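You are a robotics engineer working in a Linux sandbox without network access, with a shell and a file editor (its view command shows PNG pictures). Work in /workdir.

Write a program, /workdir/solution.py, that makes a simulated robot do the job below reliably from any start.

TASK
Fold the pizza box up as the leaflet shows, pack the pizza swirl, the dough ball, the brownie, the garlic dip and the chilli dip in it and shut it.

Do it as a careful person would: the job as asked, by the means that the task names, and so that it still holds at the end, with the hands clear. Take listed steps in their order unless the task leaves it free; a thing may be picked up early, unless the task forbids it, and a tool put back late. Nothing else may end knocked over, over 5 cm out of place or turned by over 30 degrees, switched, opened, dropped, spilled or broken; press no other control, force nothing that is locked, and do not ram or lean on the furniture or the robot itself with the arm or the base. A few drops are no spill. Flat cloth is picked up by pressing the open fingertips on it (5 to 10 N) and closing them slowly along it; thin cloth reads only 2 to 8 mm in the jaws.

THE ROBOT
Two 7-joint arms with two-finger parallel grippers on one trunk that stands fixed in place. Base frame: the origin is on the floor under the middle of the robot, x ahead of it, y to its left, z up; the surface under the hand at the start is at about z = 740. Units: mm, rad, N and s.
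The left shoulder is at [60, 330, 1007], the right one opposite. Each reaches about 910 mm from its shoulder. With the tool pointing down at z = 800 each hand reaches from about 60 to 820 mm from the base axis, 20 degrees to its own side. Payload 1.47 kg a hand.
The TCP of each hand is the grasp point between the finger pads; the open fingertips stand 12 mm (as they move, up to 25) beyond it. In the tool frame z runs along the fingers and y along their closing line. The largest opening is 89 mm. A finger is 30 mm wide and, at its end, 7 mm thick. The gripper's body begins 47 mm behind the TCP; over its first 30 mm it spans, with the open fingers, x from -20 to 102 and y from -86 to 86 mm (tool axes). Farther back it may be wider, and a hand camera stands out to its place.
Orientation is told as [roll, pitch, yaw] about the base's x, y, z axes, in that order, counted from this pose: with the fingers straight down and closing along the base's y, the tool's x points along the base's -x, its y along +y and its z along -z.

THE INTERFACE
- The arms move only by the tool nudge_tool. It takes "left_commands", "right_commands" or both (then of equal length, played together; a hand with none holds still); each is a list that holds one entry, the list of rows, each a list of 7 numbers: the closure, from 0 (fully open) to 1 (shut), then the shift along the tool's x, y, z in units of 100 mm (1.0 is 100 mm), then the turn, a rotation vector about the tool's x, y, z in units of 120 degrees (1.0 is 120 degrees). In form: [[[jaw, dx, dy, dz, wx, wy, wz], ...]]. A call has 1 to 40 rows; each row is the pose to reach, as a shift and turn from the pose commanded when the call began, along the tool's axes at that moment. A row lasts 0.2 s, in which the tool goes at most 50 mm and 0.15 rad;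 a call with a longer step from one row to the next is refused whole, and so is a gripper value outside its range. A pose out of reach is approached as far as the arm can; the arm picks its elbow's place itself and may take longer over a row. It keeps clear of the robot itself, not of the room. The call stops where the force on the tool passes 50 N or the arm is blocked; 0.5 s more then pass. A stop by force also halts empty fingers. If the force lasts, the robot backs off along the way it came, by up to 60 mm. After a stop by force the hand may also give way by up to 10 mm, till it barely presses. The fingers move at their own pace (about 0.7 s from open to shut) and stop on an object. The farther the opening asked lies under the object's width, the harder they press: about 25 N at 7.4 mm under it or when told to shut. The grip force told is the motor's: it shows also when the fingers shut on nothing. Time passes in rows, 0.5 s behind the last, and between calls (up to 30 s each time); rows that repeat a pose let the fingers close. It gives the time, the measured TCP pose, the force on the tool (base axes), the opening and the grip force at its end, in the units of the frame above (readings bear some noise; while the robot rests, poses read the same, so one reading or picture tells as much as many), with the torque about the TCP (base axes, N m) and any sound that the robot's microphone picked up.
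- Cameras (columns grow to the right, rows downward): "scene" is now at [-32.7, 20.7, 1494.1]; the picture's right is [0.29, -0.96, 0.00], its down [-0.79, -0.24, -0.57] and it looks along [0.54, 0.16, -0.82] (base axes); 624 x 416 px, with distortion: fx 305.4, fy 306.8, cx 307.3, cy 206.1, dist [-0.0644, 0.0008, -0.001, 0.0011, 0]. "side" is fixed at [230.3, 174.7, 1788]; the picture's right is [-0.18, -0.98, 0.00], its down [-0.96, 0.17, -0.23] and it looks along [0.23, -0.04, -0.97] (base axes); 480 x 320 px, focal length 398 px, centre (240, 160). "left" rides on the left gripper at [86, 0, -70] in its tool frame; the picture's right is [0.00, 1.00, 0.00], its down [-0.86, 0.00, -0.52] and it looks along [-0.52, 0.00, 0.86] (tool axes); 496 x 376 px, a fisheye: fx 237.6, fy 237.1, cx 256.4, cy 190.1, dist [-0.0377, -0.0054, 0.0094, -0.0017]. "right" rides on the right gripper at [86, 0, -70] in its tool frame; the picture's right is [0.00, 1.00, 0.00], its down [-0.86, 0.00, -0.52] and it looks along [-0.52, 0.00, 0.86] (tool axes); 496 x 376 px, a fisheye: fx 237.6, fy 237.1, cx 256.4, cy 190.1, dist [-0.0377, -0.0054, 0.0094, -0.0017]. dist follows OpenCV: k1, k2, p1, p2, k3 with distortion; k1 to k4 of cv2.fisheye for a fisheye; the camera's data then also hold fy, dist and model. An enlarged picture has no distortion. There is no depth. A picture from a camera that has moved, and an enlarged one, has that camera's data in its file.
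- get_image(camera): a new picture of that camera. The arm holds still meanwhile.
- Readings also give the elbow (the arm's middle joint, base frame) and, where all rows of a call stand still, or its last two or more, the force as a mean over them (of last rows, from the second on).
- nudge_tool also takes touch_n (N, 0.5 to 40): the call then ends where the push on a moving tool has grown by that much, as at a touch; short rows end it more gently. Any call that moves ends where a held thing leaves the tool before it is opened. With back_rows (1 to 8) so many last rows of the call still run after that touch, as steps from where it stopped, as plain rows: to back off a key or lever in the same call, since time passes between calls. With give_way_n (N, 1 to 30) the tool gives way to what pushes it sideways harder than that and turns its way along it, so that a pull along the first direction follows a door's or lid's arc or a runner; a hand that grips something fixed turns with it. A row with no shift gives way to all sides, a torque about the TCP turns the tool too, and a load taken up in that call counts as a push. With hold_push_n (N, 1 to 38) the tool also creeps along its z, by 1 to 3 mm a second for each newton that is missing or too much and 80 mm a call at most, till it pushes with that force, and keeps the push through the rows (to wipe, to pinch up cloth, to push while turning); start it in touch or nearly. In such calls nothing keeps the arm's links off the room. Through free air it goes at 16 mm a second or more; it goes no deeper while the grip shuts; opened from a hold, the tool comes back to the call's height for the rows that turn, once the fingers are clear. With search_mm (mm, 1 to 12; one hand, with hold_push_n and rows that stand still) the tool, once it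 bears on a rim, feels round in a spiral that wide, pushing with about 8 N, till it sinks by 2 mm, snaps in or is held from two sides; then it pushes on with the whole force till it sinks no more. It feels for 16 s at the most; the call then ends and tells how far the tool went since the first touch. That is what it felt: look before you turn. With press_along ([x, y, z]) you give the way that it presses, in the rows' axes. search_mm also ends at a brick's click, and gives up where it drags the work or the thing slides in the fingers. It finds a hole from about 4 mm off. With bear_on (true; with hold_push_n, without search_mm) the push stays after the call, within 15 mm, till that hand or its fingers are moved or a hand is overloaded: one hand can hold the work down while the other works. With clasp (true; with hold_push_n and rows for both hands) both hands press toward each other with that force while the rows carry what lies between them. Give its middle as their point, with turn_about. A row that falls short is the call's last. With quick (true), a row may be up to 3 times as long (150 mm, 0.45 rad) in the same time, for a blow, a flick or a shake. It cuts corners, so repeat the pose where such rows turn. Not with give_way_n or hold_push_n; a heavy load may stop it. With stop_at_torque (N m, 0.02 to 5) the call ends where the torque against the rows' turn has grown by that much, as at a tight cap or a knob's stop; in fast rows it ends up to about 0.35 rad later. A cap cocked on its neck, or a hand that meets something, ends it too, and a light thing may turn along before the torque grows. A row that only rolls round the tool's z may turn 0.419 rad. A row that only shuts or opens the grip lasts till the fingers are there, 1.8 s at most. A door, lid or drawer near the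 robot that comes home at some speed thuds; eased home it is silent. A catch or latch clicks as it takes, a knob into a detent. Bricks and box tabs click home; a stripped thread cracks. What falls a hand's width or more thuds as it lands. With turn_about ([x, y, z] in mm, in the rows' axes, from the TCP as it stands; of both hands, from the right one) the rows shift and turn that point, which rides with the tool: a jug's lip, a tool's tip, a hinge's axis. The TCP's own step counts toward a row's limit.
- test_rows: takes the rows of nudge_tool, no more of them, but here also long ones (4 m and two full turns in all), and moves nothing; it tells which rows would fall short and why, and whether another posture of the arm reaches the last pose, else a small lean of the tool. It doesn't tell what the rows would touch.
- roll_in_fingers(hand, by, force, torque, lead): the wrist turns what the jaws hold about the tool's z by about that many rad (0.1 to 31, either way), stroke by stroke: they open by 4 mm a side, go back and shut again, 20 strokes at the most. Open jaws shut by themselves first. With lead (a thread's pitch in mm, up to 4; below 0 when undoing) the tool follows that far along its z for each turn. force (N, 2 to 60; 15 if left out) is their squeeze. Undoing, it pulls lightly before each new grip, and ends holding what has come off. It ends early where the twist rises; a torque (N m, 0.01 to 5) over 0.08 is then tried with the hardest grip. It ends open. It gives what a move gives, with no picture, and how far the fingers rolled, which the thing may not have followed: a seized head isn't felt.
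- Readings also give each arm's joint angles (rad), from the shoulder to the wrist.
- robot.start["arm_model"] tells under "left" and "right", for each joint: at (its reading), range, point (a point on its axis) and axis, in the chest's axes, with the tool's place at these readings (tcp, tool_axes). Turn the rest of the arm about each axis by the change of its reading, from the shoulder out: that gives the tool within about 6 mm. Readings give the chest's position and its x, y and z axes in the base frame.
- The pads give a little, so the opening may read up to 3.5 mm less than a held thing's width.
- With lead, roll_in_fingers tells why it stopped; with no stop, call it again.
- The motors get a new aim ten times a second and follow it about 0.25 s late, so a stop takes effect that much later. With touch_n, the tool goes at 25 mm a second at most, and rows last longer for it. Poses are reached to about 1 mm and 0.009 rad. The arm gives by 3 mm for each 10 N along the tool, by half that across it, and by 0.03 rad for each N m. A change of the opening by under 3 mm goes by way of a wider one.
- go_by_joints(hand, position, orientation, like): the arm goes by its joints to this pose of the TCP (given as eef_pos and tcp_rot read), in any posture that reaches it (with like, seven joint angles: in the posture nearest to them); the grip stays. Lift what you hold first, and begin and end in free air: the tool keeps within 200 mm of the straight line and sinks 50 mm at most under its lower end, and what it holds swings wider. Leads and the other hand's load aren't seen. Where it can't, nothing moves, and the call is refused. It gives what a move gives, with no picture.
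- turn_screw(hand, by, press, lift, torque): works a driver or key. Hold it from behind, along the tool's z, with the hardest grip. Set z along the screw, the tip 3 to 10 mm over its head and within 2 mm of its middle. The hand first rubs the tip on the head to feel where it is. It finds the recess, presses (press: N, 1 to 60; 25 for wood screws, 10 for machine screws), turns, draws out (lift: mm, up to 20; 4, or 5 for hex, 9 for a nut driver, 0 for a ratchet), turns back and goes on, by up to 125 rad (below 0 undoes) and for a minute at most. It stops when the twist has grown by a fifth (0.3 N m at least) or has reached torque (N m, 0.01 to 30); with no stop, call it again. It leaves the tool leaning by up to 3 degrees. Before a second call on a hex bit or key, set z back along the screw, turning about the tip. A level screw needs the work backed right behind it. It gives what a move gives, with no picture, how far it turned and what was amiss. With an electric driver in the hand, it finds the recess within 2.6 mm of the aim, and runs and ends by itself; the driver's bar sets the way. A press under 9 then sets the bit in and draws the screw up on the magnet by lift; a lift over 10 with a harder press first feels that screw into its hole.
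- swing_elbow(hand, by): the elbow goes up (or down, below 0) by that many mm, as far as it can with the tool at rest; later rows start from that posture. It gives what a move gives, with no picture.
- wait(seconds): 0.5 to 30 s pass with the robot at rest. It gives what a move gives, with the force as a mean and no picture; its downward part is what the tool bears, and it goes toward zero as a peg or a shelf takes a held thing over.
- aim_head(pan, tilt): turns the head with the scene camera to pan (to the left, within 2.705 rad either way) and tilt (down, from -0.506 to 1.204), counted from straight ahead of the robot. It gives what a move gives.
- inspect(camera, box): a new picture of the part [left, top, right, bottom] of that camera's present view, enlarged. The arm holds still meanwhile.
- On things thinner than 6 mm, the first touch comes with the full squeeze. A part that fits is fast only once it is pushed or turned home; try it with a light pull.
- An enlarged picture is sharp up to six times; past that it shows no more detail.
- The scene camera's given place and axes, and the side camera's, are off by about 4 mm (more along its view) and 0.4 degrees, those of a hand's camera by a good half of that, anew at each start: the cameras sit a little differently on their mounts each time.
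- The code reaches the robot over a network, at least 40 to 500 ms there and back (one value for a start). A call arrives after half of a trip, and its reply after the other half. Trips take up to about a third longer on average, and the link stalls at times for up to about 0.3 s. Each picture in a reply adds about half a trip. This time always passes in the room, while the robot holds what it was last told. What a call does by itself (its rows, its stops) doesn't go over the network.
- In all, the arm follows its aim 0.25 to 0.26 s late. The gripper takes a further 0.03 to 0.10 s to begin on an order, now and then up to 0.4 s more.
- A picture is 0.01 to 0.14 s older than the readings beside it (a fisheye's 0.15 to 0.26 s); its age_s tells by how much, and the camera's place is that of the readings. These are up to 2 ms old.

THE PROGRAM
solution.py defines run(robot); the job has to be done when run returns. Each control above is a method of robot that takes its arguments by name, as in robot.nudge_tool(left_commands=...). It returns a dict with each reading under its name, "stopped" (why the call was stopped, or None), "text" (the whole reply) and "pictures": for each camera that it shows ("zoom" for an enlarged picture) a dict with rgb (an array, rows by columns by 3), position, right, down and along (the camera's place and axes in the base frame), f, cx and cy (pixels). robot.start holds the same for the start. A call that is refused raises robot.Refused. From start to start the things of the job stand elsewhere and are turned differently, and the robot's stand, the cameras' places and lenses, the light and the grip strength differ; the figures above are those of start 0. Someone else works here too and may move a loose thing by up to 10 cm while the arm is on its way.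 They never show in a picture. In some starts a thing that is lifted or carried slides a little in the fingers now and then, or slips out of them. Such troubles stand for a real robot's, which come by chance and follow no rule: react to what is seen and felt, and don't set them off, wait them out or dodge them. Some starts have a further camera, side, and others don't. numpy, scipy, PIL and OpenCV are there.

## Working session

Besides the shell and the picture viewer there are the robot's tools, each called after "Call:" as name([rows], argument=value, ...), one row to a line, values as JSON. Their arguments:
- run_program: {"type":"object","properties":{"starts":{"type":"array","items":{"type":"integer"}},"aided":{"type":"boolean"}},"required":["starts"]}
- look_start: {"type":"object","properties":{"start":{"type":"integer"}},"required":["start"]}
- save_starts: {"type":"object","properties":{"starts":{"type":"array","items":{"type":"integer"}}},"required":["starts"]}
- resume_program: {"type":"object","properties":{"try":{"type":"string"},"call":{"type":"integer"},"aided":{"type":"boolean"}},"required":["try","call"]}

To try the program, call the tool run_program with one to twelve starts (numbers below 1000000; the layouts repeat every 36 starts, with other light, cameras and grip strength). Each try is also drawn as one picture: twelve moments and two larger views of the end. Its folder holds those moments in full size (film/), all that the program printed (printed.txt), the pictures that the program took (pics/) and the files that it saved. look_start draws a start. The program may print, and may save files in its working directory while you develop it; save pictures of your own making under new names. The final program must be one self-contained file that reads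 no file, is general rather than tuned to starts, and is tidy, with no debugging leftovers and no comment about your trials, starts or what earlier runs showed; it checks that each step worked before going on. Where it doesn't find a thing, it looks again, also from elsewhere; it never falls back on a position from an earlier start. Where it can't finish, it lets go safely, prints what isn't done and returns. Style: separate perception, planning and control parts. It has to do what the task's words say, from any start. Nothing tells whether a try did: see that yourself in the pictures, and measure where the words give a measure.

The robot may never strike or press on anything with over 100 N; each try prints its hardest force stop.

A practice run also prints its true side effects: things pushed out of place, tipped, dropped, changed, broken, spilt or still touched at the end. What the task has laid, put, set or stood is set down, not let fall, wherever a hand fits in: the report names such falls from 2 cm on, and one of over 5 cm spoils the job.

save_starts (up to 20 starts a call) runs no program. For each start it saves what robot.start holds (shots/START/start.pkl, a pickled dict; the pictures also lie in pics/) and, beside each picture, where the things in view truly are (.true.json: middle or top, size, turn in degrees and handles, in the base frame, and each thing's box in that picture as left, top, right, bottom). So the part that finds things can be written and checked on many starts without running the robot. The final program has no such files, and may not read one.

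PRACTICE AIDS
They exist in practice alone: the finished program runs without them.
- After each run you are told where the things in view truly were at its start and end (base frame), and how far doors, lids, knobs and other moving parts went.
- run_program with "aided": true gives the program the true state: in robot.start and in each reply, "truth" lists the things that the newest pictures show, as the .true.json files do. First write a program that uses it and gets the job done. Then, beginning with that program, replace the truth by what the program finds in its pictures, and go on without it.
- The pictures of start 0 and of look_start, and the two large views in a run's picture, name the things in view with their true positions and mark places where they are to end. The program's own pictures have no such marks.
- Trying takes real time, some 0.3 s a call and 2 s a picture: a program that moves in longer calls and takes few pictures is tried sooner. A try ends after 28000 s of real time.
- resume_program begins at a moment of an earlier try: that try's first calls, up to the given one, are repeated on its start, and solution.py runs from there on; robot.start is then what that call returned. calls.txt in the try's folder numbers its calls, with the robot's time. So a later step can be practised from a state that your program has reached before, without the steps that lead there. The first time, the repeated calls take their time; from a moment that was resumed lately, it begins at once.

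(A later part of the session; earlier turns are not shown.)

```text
truly, at the start (base frame, mm): pizza box middle [484.0, 167.0, 741.0], turned 177.0 degrees; pizza swirl middle [474.0, 462.0, 761.0], turned 88.0 degrees; pizza box inside top [484.0, 165.0, 743.0], turned 177.0 degrees; dough ball middle [569.0, 459.0, 764.0], turned 128.0 degrees; brownie middle [664.0, 456.0, 760.0], turned 96.0 degrees; garlic dip middle [523.0, 538.0, 762.0], turned -92.0 degrees; chilli dip middle [619.0, 536.0, 762.0], turned -72.0 degrees; pizza box back wall middle [479.0, 44.0, 741.0], turned to -0.0 degrees (shut 90.0, open 0.0); pizza box lid middle [474.0, -74.0, 741.0], turned to 0.0 degrees (shut 90.0, open 0.0); pizza box right back ear middle [361.0, 50.0, 741.0], turned to 0.0 degrees (shut 90.0, open 0.0); pizza box right lid wing middle [366.0, -73.0, 741.0], turned to 0.0 degrees (shut 90.0, open 0.0); pizza box inner wall middle [492.0, 349.0, 741.0], turned to -0.0 degrees (shut 90.0, open 0.0); pizza box right front ear middle [372.0, 294.0, 741.0], turned to -0.0 degrees (shut 90.0, open 0.0); pizza box left back ear middle [597.0, 39.0, 741.0], turned to 0.0 degrees (shut 90.0, open 0.0); white serving board middle [570.0, 499.0, 745.0], turned -92.0 degrees; pizza box left lid wing middle [581.0, -83.0, 741.0], turned to 0.0 degrees (shut 90.0, open 0.0)
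truly, at the end (base frame, mm): pizza box middle [457.0, 162.0, 741.0], turned 177.0 degrees; pizza swirl middle [487.0, 122.0, 754.0], turned 67.0 degrees; pizza box inside top [457.0, 160.0, 743.0], turned 177.0 degrees; dough ball middle [417.0, 127.0, 757.0], turned 111.0 degrees; brownie middle [462.0, 193.0, 753.0], turned 87.0 degrees; garlic dip middle [408.0, 196.0, 755.0], turned -48.0 degrees; chilli dip middle [511.0, 191.0, 755.0], turned -25.0 degrees; pizza box wall top middle [462.0, 255.0, 794.0], turned to 92.8 degrees (shut 90.0, open 0.0); pizza box front wall middle [462.0, 258.0, 768.0], turned to 89.5 degrees (shut 90.0, open 0.0); pizza box inner wall middle [462.0, 251.0, 768.0], turned to 86.6 degrees (shut 90.0, open 0.0); pizza box lid flap middle [462.0, 247.0, 766.0], turned to 85.4 degrees (shut 90.0, open 0.0); pizza box right front ear middle [400.0, 258.0, 768.0], turned to 89.6 degrees (shut 90.0, open 0.0); pizza box left front ear middle [524.0, 252.0, 768.0], turned to 89.6 degrees (shut 90.0, open 0.0); pizza box back wall middle [452.0, 64.0, 768.0], turned to 87.8 degrees (shut 90.0, open 0.0); pizza box right back ear middle [390.0, 72.0, 768.0], turned to 89.5 degrees (shut 90.0, open 0.0); pizza box left back ear middle [515.0, 65.0, 768.0], turned to 89.5 degrees (shut 90.0, open 0.0)
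truly, parts that move: pizza box back wall turns from 90 (shut) to 0 (open) degrees: -0 at the start, -0.1 to 90.5 on the way, 87.8 at the end; pizza box lid turns from 90 (shut) to 0 (open) degrees: 0 at the start, -0.2 to 94.3 on the way, 94.3 at the end; pizza box right back ear turns from 90 (shut) to 0 (open) degrees: 0 at the start, -54.1 to 157 on the way, 89.5 at the end; pizza box right lid wing turns from 90 (shut) to 0 (open) degrees: 0 at the start, -0.1 to 164.3 on the way, 95.5 at the end; pizza box inner wall turns from 90 (shut) to 0 (open) degrees: -0 at the start, -0 to 108.9 on the way, 86.6 at the end; pizza box right front ear turns from 90 (shut) to 0 (open) degrees: -0 at the start, -54.1 to 151.8 on the way, 89.6 at the end; pizza box left back ear turns from 90 (shut) to 0 (open) degrees: 0 at the start, -67.9 to 151.9 on the way, 89.5 at the end; pizza box left lid wing turns from 90 (shut) to 0 (open) degrees: 0 at the start, 0 to 164.4 on the way, 95.8 at the end
END t=864 Fs=90 Ns=90 Ffe=90 Nfe=90 Fbe=90 Nbe=90 f1=90 f2=93 f3=87 k1=88 k2=94 k3=85 Fw=96 Nw=96

start 101: the program ran to its end; ended at 980 s after 505 calls; force stops 0; side effects: none; picture: runs/074_start101/film.png
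truly, at the start (base frame, mm): pizza box middle [472.0, 131.0, 741.0], turned 148.0 degrees; pizza swirl middle [370.0, 429.0, 761.0], turned 94.0 degrees; pizza box inside top [471.0, 130.0, 743.0], turned 148.0 degrees; dough ball middle [465.0, 437.0, 764.0], turned 134.0 degrees; brownie middle [560.0, 444.0, 760.0], turned 102.0 degrees; garlic dip middle [411.0, 511.0, 762.0], turned -86.0 degrees; chilli dip middle [507.0, 518.0, 762.0], turned -66.0 degrees; white serving board middle [462.0, 476.0, 745.0], turned -86.0 degrees; pizza box back wall middle [406.0, 27.0, 741.0], turned to -0.0 degrees (shut 90.0, open 0.0); pizza box right front ear middle [438.0, 298.0, 741.0], turned to -0.0 degrees (shut 90.0, open 0.0); pizza box left back ear middle [506.0, -35.0, 741.0], turned to 0.0 degrees (shut 90.0, open 0.0); pizza box left side middle [572.0, 68.0, 741.0], turned to -0.0 degrees (shut 90.0, open 0.0); pizza box lid middle [343.0, -72.0, 741.0], turned to -0.0 degrees (shut 90.0, open 0.0); pizza box inner wall middle [570.0, 286.0, 741.0], turned to -0.0 degrees (shut 90.0, open 0.0); pizza box left lid wing middle [432.0, -133.0, 741.0], turned to 0.0 degrees (shut 90.0, open 0.0); pizza box right back ear middle [307.0, 91.0, 741.0], turned to 0.0 degrees (shut 90.0, open 0.0)
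truly, at the end (base frame, mm): pizza box middle [421.0, 158.0, 741.0], turned 169.0 degrees; pizza swirl middle [448.0, 116.0, 754.0], turned 66.0 degrees; pizza box inside top [421.0, 156.0, 743.0], turned 169.0 degrees; dough ball middle [380.0, 131.0, 757.0], turned 109.0 degrees; brownie middle [431.0, 188.0, 753.0], turned 79.0 degrees; garlic dip middle [376.0, 200.0, 755.0], turned -117.0 degrees; chilli dip middle [479.0, 181.0, 755.0], turned -109.0 degrees; pizza box wall top middle [439.0, 250.0, 795.0], turned to 89.0 degrees (shut 90.0, open 0.0); pizza box front wall middle [439.0, 253.0, 768.0], turned to 89.5 degrees (shut 90.0, open 0.0); pizza box inner wall middle [438.0, 246.0, 769.0], turned to 90.3 degrees (shut 90.0, open 0.0); pizza box lid flap middle [437.0, 241.0, 766.0], turned to 85.5 degrees (shut 90.0, open 0.0); pizza box left front ear middle [500.0, 238.0, 768.0], turned to 89.6 degrees (shut 90.0, open 0.0); pizza box right front ear middle [377.0, 261.0, 768.0], turned to 89.6 degrees (shut 90.0, open 0.0); pizza box back wall middle [403.0, 62.0, 768.0], turned to 87.8 degrees (shut 90.0, open 0.0); pizza box left back ear middle [465.0, 54.0, 768.0], turned to 89.5 degrees (shut 90.0, open 0.0); pizza box right back ear middle [343.0, 78.0, 768.0], turned to 89.5 degrees (shut 90.0, open 0.0)
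truly, parts that move: pizza box back wall turns from 90 (shut) to 0 (open) degrees: -0 at the start, -0.1 to 90.5 on the way, 87.8 at the end; pizza box right front ear turns from 90 (shut) to 0 (open) degrees: -0 at the start, -58.6 to 150.6 on the way, 89.6 at the end; pizza box left back ear turns from 90 (shut) to 0 (open) degrees: 0 at the start, -68.4 to 155.7 on the way, 89.5 at the end; pizza box left side turns from 90 (shut) to 0 (open) degrees: -0 at the start, -0 to 158 on the way, 90.1 at the end; pizza box lid turns from 90 (shut) to 0 (open) degrees: -0 at the start, -0.2 to 94.3 on the way, 94.3 at the end; pizza box inner wall turns from 90 (shut) to 0 (open) degrees: -0 at the start, -0 to 109.4 on the way, 90.3 at the end; pizza box left lid wing turns from 90 (shut) to 0 (open) degrees: 0 at the start, 0 to 162.2 on the way, 94.8 at the end; pizza box right back ear turns from 90 (shut) to 0 (open) degrees: 0 at the start, -58.6 to 157.4 on the way, 89.5 at the end
pack the garlic dip: the garlic dip is not between the fingers
END t=978 Fs=90 Ns=90 Ffe=90 Nfe=90 Fbe=90 Nbe=90 f1=90 f2=89 f3=90 k1=88 k2=94 k3=86 Fw=95 Nw=96

start 102: the program ran to its end; ended at 892 s after 469 calls; force stops 0; side effects: none; picture: runs/074_start102/film.png
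truly, at the start (base frame, mm): pizza box middle [369.0, 121.0, 741.0], turned -162.0 degrees; pizza swirl middle [348.0, 446.0, 761.0], turned 92.0 degrees; pizza box inside top [370.0, 120.0, 743.0], turned -162.0 degrees; dough ball middle [443.0, 449.0, 764.0], turned 132.0 degrees; brownie middle [538.0, 452.0, 760.0], turned 100.0 degrees; garlic dip middle [393.0, 525.0, 762.0], turned -88.0 degrees; chilli dip middle [489.0, 528.0, 762.0], turned -68.0 degrees; white serving board middle [442.0, 489.0, 745.0], turned -88.0 degrees; pizza box back wall middle [408.0, 4.0, 741.0], turned to -0.0 degrees (shut 90.0, open 0.0); pizza box left back ear middle [520.0, 42.0, 741.0], turned to 0.0 degrees (shut 90.0, open 0.0); pizza box lid middle [446.0, -108.0, 741.0], turned to 0.0 degrees (shut 90.0, open 0.0); pizza box left lid wing middle [549.0, -77.0, 741.0], turned to 0.0 degrees (shut 90.0, open 0.0); pizza box left side middle [481.0, 159.0, 741.0], turned to 0.0 degrees (shut 90.0, open 0.0); pizza box right back ear middle [296.0, -32.0, 741.0], turned to 0.0 degrees (shut 90.0, open 0.0); pizza box left front ear middle [442.0, 275.0, 741.0], turned to -0.0 degrees (shut 90.0, open 0.0); pizza box right lid wing middle [344.0, -145.0, 741.0], turned to 0.0 degrees (shut 90.0, open 0.0)
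truly, at the end (base frame, mm): pizza box middle [431.0, 161.0, 741.0], turned 174.0 degrees; pizza swirl middle [461.0, 121.0, 754.0], turned 63.0 degrees; pizza box inside top [431.0, 160.0, 743.0], turned 174.0 degrees; dough ball middle [391.0, 129.0, 757.0], turned 109.0 degrees; brownie middle [436.0, 191.0, 753.0], turned 83.0 degrees; garlic dip middle [381.0, 198.0, 755.0], turned -54.0 degrees; chilli dip middle [485.0, 187.0, 755.0], turned -29.0 degrees; pizza box wall top middle [442.0, 254.0, 795.0], turned to 83.8 degrees (shut 90.0, open 0.0); pizza box front wall middle [442.0, 258.0, 768.0], turned to 89.5 degrees (shut 90.0, open 0.0); pizza box inner wall middle [441.0, 251.0, 769.0], turned to 95.6 degrees (shut 90.0, open 0.0); pizza box lid flap middle [441.0, 246.0, 767.0], turned to 85.7 degrees (shut 90.0, open 0.0); pizza box left front ear middle [503.0, 247.0, 768.0], turned to 89.6 degrees (shut 90.0, open 0.0); pizza box right front ear middle [380.0, 261.0, 768.0], turned to 89.6 degrees (shut 90.0, open 0.0); pizza box back wall middle [420.0, 64.0, 768.0], turned to 87.7 degrees (shut 90.0, open 0.0); pizza box left back ear middle [482.0, 62.0, 768.0], turned to 89.7 degrees (shut 90.0, open 0.0); pizza box right back ear middle [358.0, 76.0, 768.0], turned to 89.7 degrees (shut 90.0, open 0.0)
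truly, parts that move: pizza box back wall turns from 90 (shut) to 0 (open) degrees: -0 at the start, -0.1 to 90.5 on the way, 87.7 at the end; pizza box left back ear turns from 90 (shut) to 0 (open) degrees: 0 at the start, -67.5 to 156.7 on the way, 89.7 at the end; pizza box lid turns from 90 (shut) to 0 (open) degrees: 0 at the start, -0.2 to 93.9 on the way, 93.9 at the end; pizza box left lid wing turns from 90 (shut) to 0 (open) degrees: 0 at the start, 0 to 162.5 on the way, 94.8 at the end; pizza box left side turns from 90 (shut) to 0 (open) degrees: 0 at the start, 0 to 157.6 on the way, 88.9 at the end; pizza box right back ear turns from 90 (shut) to 0 (open) degrees: 0 at the start, -60.5 to 151.3 on the way, 89.7 at the end; pizza box left front ear turns from 90 (shut) to 0 (open) degrees: -0 at the start, -67.5 to 151.8 on the way, 89.6 at the end; pizza box right lid wing turns from 90 (shut) to 0 (open) degrees: 0 at the start, 0 to 164.4 on the way, 95.7 at the end
END t=891 Fs=89 Ns=89 Ffe=90 Nfe=90 Fbe=90 Nbe=90 f1=90 f2=84 f3=96 k1=88 k2=94 k3=86 Fw=95 Nw=96

start 103: the program ran to its end; ended at 1243 s after 566 calls; force stops 0; side effects: none; picture: runs/074_start103/film.png
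truly, at the start (base frame, mm): pizza box middle [374.0, 210.0, 741.0], turned 179.0 degrees; pizza swirl middle [424.0, 528.0, 761.0], turned 95.0 degrees; pizza box inside top [374.0, 208.0, 743.0], turned 179.0 degrees; dough ball middle [518.0, 536.0, 764.0], turned 135.0 degrees; brownie middle [613.0, 544.0, 760.0], turned 103.0 degrees; garlic dip middle [464.0, 609.0, 762.0], turned -85.0 degrees; chilli dip middle [560.0, 617.0, 762.0], turned -65.0 degrees; pizza box left back ear middle [489.0, 85.0, 741.0], turned to 0.0 degrees (shut 90.0, open 0.0); pizza box left lid wing middle [477.0, -37.0, 741.0], turned to 0.0 degrees (shut 90.0, open 0.0); pizza box back wall middle [371.0, 86.0, 741.0], turned to -0.0 degrees (shut 90.0, open 0.0); pizza box lid middle [369.0, -32.0, 741.0], turned to 0.0 degrees (shut 90.0, open 0.0); pizza box inner wall middle [377.0, 392.0, 741.0], turned to -0.0 degrees (shut 90.0, open 0.0); pizza box leaflet middle [688.0, 136.0, 873.0], turned -85.0 degrees; white serving board middle [515.0, 576.0, 745.0], turned -85.0 degrees; pizza box wall top middle [377.0, 363.0, 741.0], turned to -0.0 degrees (shut 90.0, open 0.0); pizza box front wall middle [376.0, 333.0, 741.0], turned to -0.0 degrees (shut 90.0, open 0.0)
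truly, at the end (base frame, mm): pizza box middle [414.0, 236.0, 741.0], turned 173.0 degrees; pizza swirl middle [442.0, 195.0, 754.0], turned 59.0 degrees; pizza box inside top [414.0, 234.0, 743.0], turned 173.0 degrees; dough ball middle [375.0, 204.0, 757.0], turned 103.0 degrees; brownie middle [423.0, 266.0, 753.0], turned 83.0 degrees; garlic dip middle [365.0, 276.0, 755.0], turned -125.0 degrees; chilli dip middle [469.0, 261.0, 755.0], turned -33.0 degrees; pizza box wall top middle [426.0, 329.0, 794.0], turned to 92.5 degrees (shut 90.0, open 0.0); pizza box front wall middle [426.0, 332.0, 768.0], turned to 89.5 degrees (shut 90.0, open 0.0); pizza box inner wall middle [426.0, 325.0, 768.0], turned to 86.9 degrees (shut 90.0, open 0.0); pizza box lid flap middle [425.0, 320.0, 766.0], turned to 85.3 degrees (shut 90.0, open 0.0); pizza box left front ear middle [488.0, 321.0, 768.0], turned to 89.6 degrees (shut 90.0, open 0.0); pizza box right front ear middle [364.0, 336.0, 768.0], turned to 89.6 degrees (shut 90.0, open 0.0); pizza box back wall middle [402.0, 139.0, 768.0], turned to 87.8 degrees (shut 90.0, open 0.0); pizza box right back ear middle [341.0, 151.0, 768.0], turned to 89.5 degrees (shut 90.0, open 0.0); pizza box left back ear middle [464.0, 135.0, 768.0], turned to 89.5 degrees (shut 90.0, open 0.0)
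truly, parts that move: pizza box left back ear turns from 90 (shut) to 0 (open) degrees: 0 at the start, -68 to 156.4 on the way, 89.5 at the end; pizza box left lid wing turns from 90 (shut) to 0 (open) degrees: 0 at the start, 0 to 161.7 on the way, 94.7 at the end; pizza box back wall turns from 90 (shut) to 0 (open) degrees: -0 at the start, -0.1 to 90.5 on the way, 87.8 at the end; pizza box lid turns from 90 (shut) to 0 (open) degrees: 0 at the start, -0.2 to 94.2 on the way, 94.2 at the end; pizza box inner wall turns from 90 (shut) to 0 (open) degrees: -0 at the start, -0 to 100.1 on the way, 86.9 at the end; pizza box wall top turns from 90 (shut) to 0 (open) degrees: -0 at the start, -0 to 97.6 on the way, 92.5 at the end; pizza box front wall turns from 90 (shut) to 0 (open) degrees: -0 at the start, -0.1 to 90.5 on the way, 89.5 at the end; pizza box right lid wing turns from 90 (shut) to 0 (open) degrees: 0 at the start, 0 to 164.6 on the way, 96.4 at the end
END t=1241 Fs=90 Ns=90 Ffe=90 Nfe=90 Fbe=90 Nbe=90 f1=90 f2=92 f3=87 k1=88 k2=94 k3=85 Fw=95 Nw=96

start 105: the program ran to its end; ended at 986 s after 461 calls; force stops 0; side effects: none; picture: runs/074_start105/film.png
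truly, at the start (base frame, mm): pizza box middle [511.0, 159.0, 741.0], turned 170.0 degrees; pizza swirl middle [442.0, 436.0, 761.0], turned 91.0 degrees; pizza box inside top [511.0, 158.0, 743.0], turned 170.0 degrees; dough ball middle [537.0, 438.0, 764.0], turned 131.0 degrees; brownie middle [632.0, 440.0, 760.0], turned 99.0 degrees; garlic dip middle [487.0, 515.0, 762.0], turned -89.0 degrees; chilli dip middle [583.0, 517.0, 762.0], turned -69.0 degrees; pizza box back wall middle [490.0, 38.0, 741.0], turned to -0.0 degrees (shut 90.0, open 0.0); pizza box right back ear middle [374.0, 59.0, 741.0], turned to 0.0 degrees (shut 90.0, open 0.0); pizza box right side middle [395.0, 180.0, 741.0], turned to 0.0 degrees (shut 90.0, open 0.0); pizza box lid middle [469.0, -78.0, 741.0], turned to 0.0 degrees (shut 90.0, open 0.0); pizza box left back ear middle [606.0, 18.0, 741.0], turned to 0.0 degrees (shut 90.0, open 0.0); pizza box right lid wing middle [362.0, -63.0, 741.0], turned to 0.0 degrees (shut 90.0, open 0.0); pizza box left side middle [628.0, 139.0, 741.0], turned to 0.0 degrees (shut 90.0, open 0.0); pizza box left lid wing middle [575.0, -101.0, 741.0], turned to 0.0 degrees (shut 90.0, open 0.0); pizza box front wall middle [533.0, 281.0, 741.0], turned to -0.0 degrees (shut 90.0, open 0.0)
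truly, at the end (base frame, mm): pizza box middle [470.0, 166.0, 741.0], turned 172.0 degrees; pizza swirl middle [495.0, 127.0, 754.0], turned 68.0 degrees; pizza box inside top [469.0, 164.0, 743.0], turned 172.0 degrees; dough ball middle [429.0, 139.0, 757.0], turned 127.0 degrees; brownie middle [479.0, 198.0, 753.0], turned 82.0 degrees; garlic dip middle [422.0, 208.0, 755.0], turned -130.0 degrees; pizza box wall top middle [483.0, 259.0, 795.0], turned to 85.7 degrees (shut 90.0, open 0.0); pizza box front wall middle [483.0, 262.0, 768.0], turned to 89.5 degrees (shut 90.0, open 0.0); pizza box inner wall middle [482.0, 255.0, 769.0], turned to 93.5 degrees (shut 90.0, open 0.0); pizza box lid flap middle [482.0, 250.0, 766.0], turned to 85.5 degrees (shut 90.0, open 0.0); pizza box right front ear middle [421.0, 267.0, 768.0], turned to 89.6 degrees (shut 90.0, open 0.0); pizza box left front ear middle [544.0, 250.0, 768.0], turned to 89.6 degrees (shut 90.0, open 0.0); pizza box back wall middle [456.0, 69.0, 768.0], turned to 87.8 degrees (shut 90.0, open 0.0); pizza box right back ear middle [395.0, 82.0, 768.0], turned to 89.7 degrees (shut 90.0, open 0.0); pizza box left back ear middle [518.0, 65.0, 768.0], turned to 89.7 degrees (shut 90.0, open 0.0); white serving board middle [536.0, 478.0, 745.0], turned -89.0 degrees
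truly, parts that move: pizza box back wall turns from 90 (shut) to 0 (open) degrees: -0 at the start, -0.1 to 90.5 on the way, 87.8 at the end; pizza box right back ear turns from 90 (shut) to 0 (open) degrees: 0 at the start, -58.3 to 154.8 on the way, 89.7 at the end; pizza box right side turns from 90 (shut) to 0 (open) degrees: 0 at the start, 0 to 154.9 on the way, 89 at the end; pizza box lid turns from 90 (shut) to 0 (open) degrees: 0 at the start, -0.2 to 94.3 on the way, 94.3 at the end; pizza box left back ear turns from 90 (shut) to 0 (open) degrees: 0 at the start, -68.4 to 155.6 on the way, 89.7 at the end; pizza box right lid wing turns from 90 (shut) to 0 (open) degrees: 0 at the start, 0 to 163.9 on the way, 96.2 at the end; pizza box left side turns from 90 (shut) to 0 (open) degrees: 0 at the start, 0 to 158 on the way, 89 at the end; pizza box left lid wing turns from 90 (shut) to 0 (open) degrees: 0 at the start, 0 to 163.6 on the way, 95.8 at the end
pack the dough ball: the fingers came down on the dough ball
END t=984 Fs=89 Ns=89 Ffe=90 Nfe=90 Fbe=90 Nbe=90 f1=90 f2=86 f3=94 k1=88 k2=94 k3=86 Fw=96 Nw=96

start 107: the program ran to its end; ended at 910 s after 432 calls; force stops 0; side effects: none; picture: runs/074_start107/film.png
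truly, at the start (base frame, mm): pizza box middle [468.0, 214.0, 741.0], turned 163.0 degrees; pizza swirl middle [440.0, 538.0, 761.0], turned 89.0 degrees; pizza box inside top [467.0, 213.0, 743.0], turned 163.0 degrees; dough ball middle [535.0, 537.0, 764.0], turned 129.0 degrees; brownie middle [630.0, 536.0, 760.0], turned 97.0 degrees; garlic dip middle [488.0, 615.0, 762.0], turned -91.0 degrees; chilli dip middle [584.0, 614.0, 762.0], turned -71.0 degrees; pizza box back wall middle [432.0, 97.0, 741.0], turned to -0.0 degrees (shut 90.0, open 0.0); pizza box lid middle [398.0, -16.0, 741.0], turned to 0.0 degrees (shut 90.0, open 0.0); pizza box left back ear middle [545.0, 63.0, 741.0], turned to 0.0 degrees (shut 90.0, open 0.0); pizza box left lid wing middle [500.0, -51.0, 741.0], turned to 0.0 degrees (shut 90.0, open 0.0); pizza box right back ear middle [319.0, 132.0, 741.0], turned to 0.0 degrees (shut 90.0, open 0.0); pizza box right lid wing middle [293.0, 12.0, 741.0], turned to 0.0 degrees (shut 90.0, open 0.0); pizza box left side middle [581.0, 180.0, 741.0], turned to 0.0 degrees (shut 90.0, open 0.0); pizza box lid flap middle [364.0, -125.0, 741.0], turned to 0.0 degrees (shut 90.0, open 0.0); pizza box right side middle [355.0, 249.0, 741.0], turned to 0.0 degrees (shut 90.0, open 0.0)
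truly, at the end (base frame, mm): pizza box middle [467.0, 215.0, 741.0], turned 163.0 degrees; pizza swirl middle [488.0, 172.0, 754.0], turned 45.0 degrees; pizza box inside top [467.0, 213.0, 743.0], turned 163.0 degrees; dough ball middle [423.0, 191.0, 757.0], turned 89.0 degrees; brownie middle [480.0, 244.0, 753.0], turned 73.0 degrees; garlic dip middle [428.0, 262.0, 755.0], turned -141.0 degrees; chilli dip middle [527.0, 230.0, 755.0], turned -116.0 degrees; pizza box wall top middle [494.0, 304.0, 795.0], turned to 89.5 degrees (shut 90.0, open 0.0); pizza box front wall middle [495.0, 307.0, 768.0], turned to 89.5 degrees (shut 90.0, open 0.0); pizza box inner wall middle [493.0, 301.0, 768.0], turned to 89.8 degrees (shut 90.0, open 0.0); pizza box lid flap middle [492.0, 296.0, 766.0], turned to 85.5 degrees (shut 90.0, open 0.0); pizza box right front ear middle [435.0, 322.0, 768.0], turned to 89.6 degrees (shut 90.0, open 0.0); pizza box left front ear middle [554.0, 286.0, 768.0], turned to 89.6 degrees (shut 90.0, open 0.0); pizza box back wall middle [439.0, 121.0, 768.0], turned to 87.8 degrees (shut 90.0, open 0.0); pizza box right back ear middle [381.0, 143.0, 768.0], turned to 89.5 degrees (shut 90.0, open 0.0); pizza box left back ear middle [500.0, 107.0, 768.0], turned to 89.5 degrees (shut 90.0, open 0.0)
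truly, parts that move: pizza box back wall turns from 90 (shut) to 0 (open) degrees: -0 at the start, -0.1 to 90.5 on the way, 87.8 at the end; pizza box lid turns from 90 (shut) to 0 (open) degrees: 0 at the start, -0.2 to 94.3 on the way, 94.3 at the end; pizza box left back ear turns from 90 (shut) to 0 (open) degrees: 0 at the start, -68.7 to 154.7 on the way, 89.5 at the end; pizza box left lid wing turns from 90 (shut) to 0 (open) degrees: 0 at the start, 0 to 161.5 on the way, 94.5 at the end; pizza box right back ear turns from 90 (shut) to 0 (open) degrees: 0 at the start, -57.4 to 156 on the way, 89.5 at the end; pizza box right lid wing turns from 90 (shut) to 0 (open) degrees: 0 at the start, 0 to 163.4 on the way, 95.6 at the end; pizza box left side turns from 90 (shut) to 0 (open) degrees: 0 at the start, 0 to 158.2 on the way, 90 at the end; pizza box lid flap turns from 90 (shut) to 0 (open) degrees: 0 at the start, 0 to 104.7 on the way, 85.5 at the end
END t=909 Fs=90 Ns=90 Ffe=90 Nfe=90 Fbe=90 Nbe=90 f1=90 f2=90 f3=90 k1=88 k2=94 k3=86 Fw=94 Nw=96

start 106: the program ran to its end; ended at 848 s after 482 calls; force stops 0; side effects: none; picture: runs/074_start106/film.png
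truly, at the start (base frame, mm): pizza box middle [552.0, 251.0, 741.0], turned 155.0 degrees; pizza swirl middle [553.0, 645.0, 761.0], turned -87.0 degrees; pizza box inside top [551.0, 250.0, 743.0], turned 155.0 degrees; dough ball middle [459.0, 641.0, 764.0], turned -47.0 degrees; brownie middle [364.0, 637.0, 760.0], turned -79.0 degrees; garlic dip middle [510.0, 565.0, 762.0], turned 93.0 degrees; chilli dip middle [414.0, 561.0, 762.0], turned 113.0 degrees; pizza box lid middle [451.0, 32.0, 741.0], turned to 0.0 degrees (shut 90.0, open 0.0); white serving board middle [460.0, 601.0, 745.0], turned 93.0 degrees; pizza box back wall middle [500.0, 139.0, 741.0], turned to -0.0 degrees (shut 90.0, open 0.0); pizza box right front ear middle [495.0, 412.0, 741.0], turned to -0.0 degrees (shut 90.0, open 0.0); pizza box right lid wing middle [352.0, 74.0, 741.0], turned to 0.0 degrees (shut 90.0, open 0.0); pizza box left lid wing middle [548.0, -16.0, 741.0], turned to 0.0 degrees (shut 90.0, open 0.0); pizza box lid flap middle [404.0, -71.0, 741.0], turned to 0.0 degrees (shut 90.0, open 0.0); pizza box right back ear middle [393.0, 189.0, 741.0], turned to 0.0 degrees (shut 90.0, open 0.0); pizza box left back ear middle [608.0, 91.0, 741.0], turned to 0.0 degrees (shut 90.0, open 0.0)
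truly, at the end (base frame, mm): pizza box middle [426.0, 263.0, 741.0], turned 172.0 degrees; pizza swirl middle [458.0, 221.0, 754.0], turned -38.0 degrees; pizza box inside top [426.0, 261.0, 743.0], turned 172.0 degrees; dough ball middle [385.0, 231.0, 757.0], turned -3.0 degrees; brownie middle [436.0, 293.0, 753.0], turned -5.0 degrees; garlic dip middle [380.0, 301.0, 755.0], turned 57.0 degrees; chilli dip middle [484.0, 300.0, 755.0], turned 72.0 degrees; pizza box wall top middle [439.0, 355.0, 794.0], turned to 91.2 degrees (shut 90.0, open 0.0); pizza box front wall middle [440.0, 359.0, 768.0], turned to 89.5 degrees (shut 90.0, open 0.0); pizza box inner wall middle [439.0, 352.0, 768.0], turned to 88.1 degrees (shut 90.0, open 0.0); pizza box lid flap middle [438.0, 347.0, 766.0], turned to 85.5 degrees (shut 90.0, open 0.0); pizza box left front ear middle [501.0, 347.0, 768.0], turned to 89.6 degrees (shut 90.0, open 0.0); pizza box back wall middle [413.0, 166.0, 768.0], turned to 87.8 degrees (shut 90.0, open 0.0); pizza box right back ear middle [352.0, 179.0, 768.0], turned to 89.5 degrees (shut 90.0, open 0.0); pizza box left back ear middle [475.0, 162.0, 768.0], turned to 89.5 degrees (shut 90.0, open 0.0); white serving board middle [461.0, 601.0, 745.0], turned 93.0 degrees
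truly, parts that move: pizza box lid turns from 90 (shut) to 0 (open) degrees: 0 at the start, -0.3 to 94.3 on the way, 94.3 at the end; pizza box back wall turns from 90 (shut) to 0 (open) degrees: -0 at the start, -0.1 to 90.5 on the way, 87.8 at the end; pizza box right front ear turns from 90 (shut) to 0 (open) degrees: -0 at the start, -53.5 to 150.2 on the way, 89.6 at the end; pizza box right lid wing turns from 90 (shut) to 0 (open) degrees: 0 at the start, 0 to 164.2 on the way, 95 at the end; pizza box left lid wing turns from 90 (shut) to 0 (open) degrees: 0 at the start, 0 to 161.4 on the way, 93.6 at the end; pizza box lid flap turns from 90 (shut) to 0 (open) degrees: 0 at the start, 0 to 102 on the way, 85.5 at the end; pizza box right back ear turns from 90 (shut) to 0 (open) degrees: 0 at the start, -53.4 to 153.9 on the way, 89.5 at the end; pizza box left back ear turns from 90 (shut) to 0 (open) degrees: 0 at the start, -68.5 to 155.6 on the way, 89.5 at the end
END t=847 Fs=90 Ns=90 Ffe=90 Nfe=90 Fbe=90 Nbe=90 f1=90 f2=91 f3=88 k1=88 k2=94 k3=86 Fw=94 Nw=95

start 93: the program ran to its end; ended at 165 s after 78 calls; force stops 0; side effects: none; picture: runs/074_start93/film.png
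truly, at the start (base frame, mm): pizza box middle [412.0, 179.0, 741.0], turned -158.0 degrees; pizza swirl middle [345.0, 471.0, 761.0], turned 104.0 degrees; pizza box inside top [413.0, 177.0, 743.0], turned -158.0 degrees; dough ball middle [437.0, 494.0, 764.0], turned 144.0 degrees; brownie middle [529.0, 518.0, 760.0], turned 112.0 degrees; garlic dip middle [371.0, 558.0, 762.0], turned -76.0 degrees; chilli dip middle [464.0, 582.0, 762.0], turned -56.0 degrees; pizza box left lid wing middle [606.0, -6.0, 742.0], turned to -0.0 degrees (shut 90.0, open 0.0); pizza box lid middle [505.0, -44.0, 742.0], turned to 0.5 degrees (shut 90.0, open 0.0); pizza box left back ear middle [568.0, 111.0, 741.0], turned to 0.0 degrees (shut 90.0, open 0.0); pizza box back wall middle [459.0, 65.0, 742.0], turned to 0.0 degrees (shut 90.0, open 0.0); pizza box leaflet middle [755.0, 157.0, 873.0], turned -73.0 degrees; pizza box lid flap middle [548.0, -149.0, 743.0], turned to 0.0 degrees (shut 90.0, open 0.0); pizza box right lid wing middle [406.0, -89.0, 742.0], turned to -0.0 degrees (shut 90.0, open 0.0); pizza box right back ear middle [350.0, 20.0, 741.0], turned to 0.0 degrees (shut 90.0, open 0.0); pizza box left side middle [521.0, 224.0, 741.0], turned to 0.0 degrees (shut 90.0, open 0.0)
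truly, at the end (base frame, mm): pizza box middle [411.0, 176.0, 741.0], turned -159.0 degrees; pizza swirl middle [345.0, 471.0, 761.0], turned 104.0 degrees; pizza box inside top [412.0, 175.0, 743.0], turned -159.0 degrees; dough ball middle [437.0, 494.0, 764.0], turned 144.0 degrees; brownie middle [529.0, 518.0, 760.0], turned 112.0 degrees; garlic dip middle [371.0, 558.0, 762.0], turned -76.0 degrees; chilli dip middle [464.0, 582.0, 762.0], turned -56.0 degrees; red-striped towel middle [566.0, -222.0, 761.0]; pizza box lid flap middle [539.0, -155.0, 744.0], turned to -0.6 degrees (shut 90.0, open 0.0); pizza box front wall middle [366.0, 291.0, 742.0], turned to 0.0 degrees (shut 90.0, open 0.0); pizza box wall top middle [356.0, 319.0, 742.0], turned to -0.0 degrees (shut 90.0, open 0.0); pizza box left side middle [521.0, 219.0, 742.0], turned to 0.0 degrees (shut 90.0, open 0.0); pizza box inner wall middle [345.0, 346.0, 742.0], turned to -0.0 degrees (shut 90.0, open 0.0); pizza box right side middle [301.0, 134.0, 742.0], turned to 0.0 degrees (shut 90.0, open 0.0); pizza box left front ear middle [477.0, 333.0, 742.0], turned to 0.0 degrees (shut 90.0, open 0.0); pizza box right front ear middle [257.0, 248.0, 742.0], turned to 0.0 degrees (shut 90.0, open 0.0)
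truly, parts that move: pizza box left lid wing turns from 90 (shut) to 0 (open) degrees: -0 at the start, -0 to -0 on the way, -0 at the end; pizza box lid turns from 90 (shut) to 0 (open) degrees: 0.5 at the start, 0.5 to 0.5 on the way, 0.5 at the end; pizza box left back ear turns from 90 (shut) to 0 (open) degrees: 0 at the start, 0 to 0 on the way, 0 at the end; pizza box back wall turns from 90 (shut) to 0 (open) degrees: 0 at the start, 0 to 0 on the way, 0 at the end; pizza box lid flap turns from 90 (shut) to 0 (open) degrees: 0 at the start, -1.1 to 0 on the way, -0.6 at the end; pizza box right lid wing turns from 90 (shut) to 0 (open) degrees: -0 at the start, -0 to -0 on the way, -0 at the end; pizza box right back ear turns from 90 (shut) to 0 (open) degrees: 0 at the start, 0 to 0 on the way, 0 at the end; pizza box left side turns from 90 (shut) to 0 (open) degrees: 0 at the start, 0 to 0 on the way, 0 at the end
get the cloth off the blank: the cloth is caught on the card
FAILED call 72 Trouble('the cloth is caught on the card') @ perform:1948 > perform:1454 > park_cloths:1559 > draw_cloth:1310

start 98: the program ran to its end; ended at 915 s after 513 calls; force stops 0; side effects: none; picture: runs/074_start98/film.png
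truly, at the start (base frame, mm): pizza box middle [418.0, 114.0, 741.0], turned -169.0 degrees; pizza swirl middle [321.0, 450.0, 761.0], turned 83.0 degrees; pizza box inside top [419.0, 112.0, 743.0], turned -169.0 degrees; dough ball middle [415.0, 439.0, 764.0], turned 123.0 degrees; brownie middle [509.0, 427.0, 760.0], turned 91.0 degrees; garlic dip middle [377.0, 522.0, 762.0], turned -97.0 degrees; chilli dip middle [472.0, 510.0, 762.0], turned -77.0 degrees; white serving board middle [420.0, 478.0, 745.0], turned -97.0 degrees; pizza box inner wall middle [384.0, 293.0, 741.0], turned to -0.0 degrees (shut 90.0, open 0.0); pizza box back wall middle [442.0, -7.0, 741.0], turned to -0.0 degrees (shut 90.0, open 0.0); pizza box wall top middle [389.0, 264.0, 741.0], turned to -0.0 degrees (shut 90.0, open 0.0); pizza box left back ear middle [557.0, 16.0, 741.0], turned to 0.0 degrees (shut 90.0, open 0.0); pizza box front wall middle [395.0, 235.0, 741.0], turned to -0.0 degrees (shut 90.0, open 0.0); pizza box left side middle [534.0, 136.0, 741.0], turned to 0.0 degrees (shut 90.0, open 0.0); pizza box right back ear middle [326.0, -29.0, 741.0], turned to 0.0 degrees (shut 90.0, open 0.0); pizza box lid middle [464.0, -123.0, 741.0], turned to 0.0 degrees (shut 90.0, open 0.0)
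truly, at the end (base frame, mm): pizza box middle [408.0, 159.0, 741.0], turned -175.0 degrees; pizza swirl middle [445.0, 125.0, 754.0], turned 62.0 degrees; pizza box inside top [408.0, 157.0, 743.0], turned -175.0 degrees; dough ball middle [376.0, 121.0, 757.0], turned 111.0 degrees; brownie middle [408.0, 191.0, 753.0], turned 94.0 degrees; garlic dip middle [356.0, 188.0, 755.0], turned -54.0 degrees; pizza box wall top middle [401.0, 252.0, 794.0], turned to 92.0 degrees (shut 90.0, open 0.0); pizza box front wall middle [400.0, 255.0, 768.0], turned to 89.5 degrees (shut 90.0, open 0.0); pizza box inner wall middle [401.0, 248.0, 768.0], turned to 87.2 degrees (shut 90.0, open 0.0); pizza box lid flap middle [401.0, 243.0, 766.0], turned to 85.5 degrees (shut 90.0, open 0.0); pizza box left front ear middle [463.0, 257.0, 768.0], turned to 89.6 degrees (shut 90.0, open 0.0); pizza box right front ear middle [339.0, 247.0, 768.0], turned to 89.6 degrees (shut 90.0, open 0.0); pizza box back wall middle [416.0, 61.0, 768.0], turned to 87.8 degrees (shut 90.0, open 0.0); pizza box left back ear middle [478.0, 71.0, 768.0], turned to 89.5 degrees (shut 90.0, open 0.0); pizza box right back ear middle [354.0, 60.0, 768.0], turned to 89.5 degrees (shut 90.0, open 0.0); white serving board middle [420.0, 478.0, 745.0], turned -97.0 degrees
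truly, parts that move: pizza box inner wall turns from 90 (shut) to 0 (open) degrees: -0 at the start, -0 to 108.7 on the way, 87.2 at the end; pizza box back wall turns from 90 (shut) to 0 (open) degrees: -0 at the start, -0.1 to 90.5 on the way, 87.8 at the end; pizza box wall top turns from 90 (shut) to 0 (open) degrees: -0 at the start, -0 to 96.7 on the way, 92 at the end; pizza box left back ear turns from 90 (shut) to 0 (open) degrees: 0 at the start, -67.8 to 154 on the way, 89.5 at the end; pizza box front wall turns from 90 (shut) to 0 (open) degrees: -0 at the start, -0.1 to 90.1 on the way, 89.5 at the end; pizza box left side turns from 90 (shut) to 0 (open) degrees: 0 at the start, 0 to 157.6 on the way, 90.1 at the end; pizza box right back ear turns from 90 (shut) to 0 (open) degrees: 0 at the start, -53.6 to 151.9 on the way, 89.5 at the end; pizza box lid turns from 90 (shut) to 0 (open) degrees: 0 at the start, -0.2 to 94.3 on the way, 94.3 at the end
END t=914 Fs=90 Ns=90 Ffe=90 Nfe=90 Fbe=90 Nbe=90 f1=90 f2=92 f3=87 k1=88 k2=94 k3=86 Fw=95 Nw=96
```

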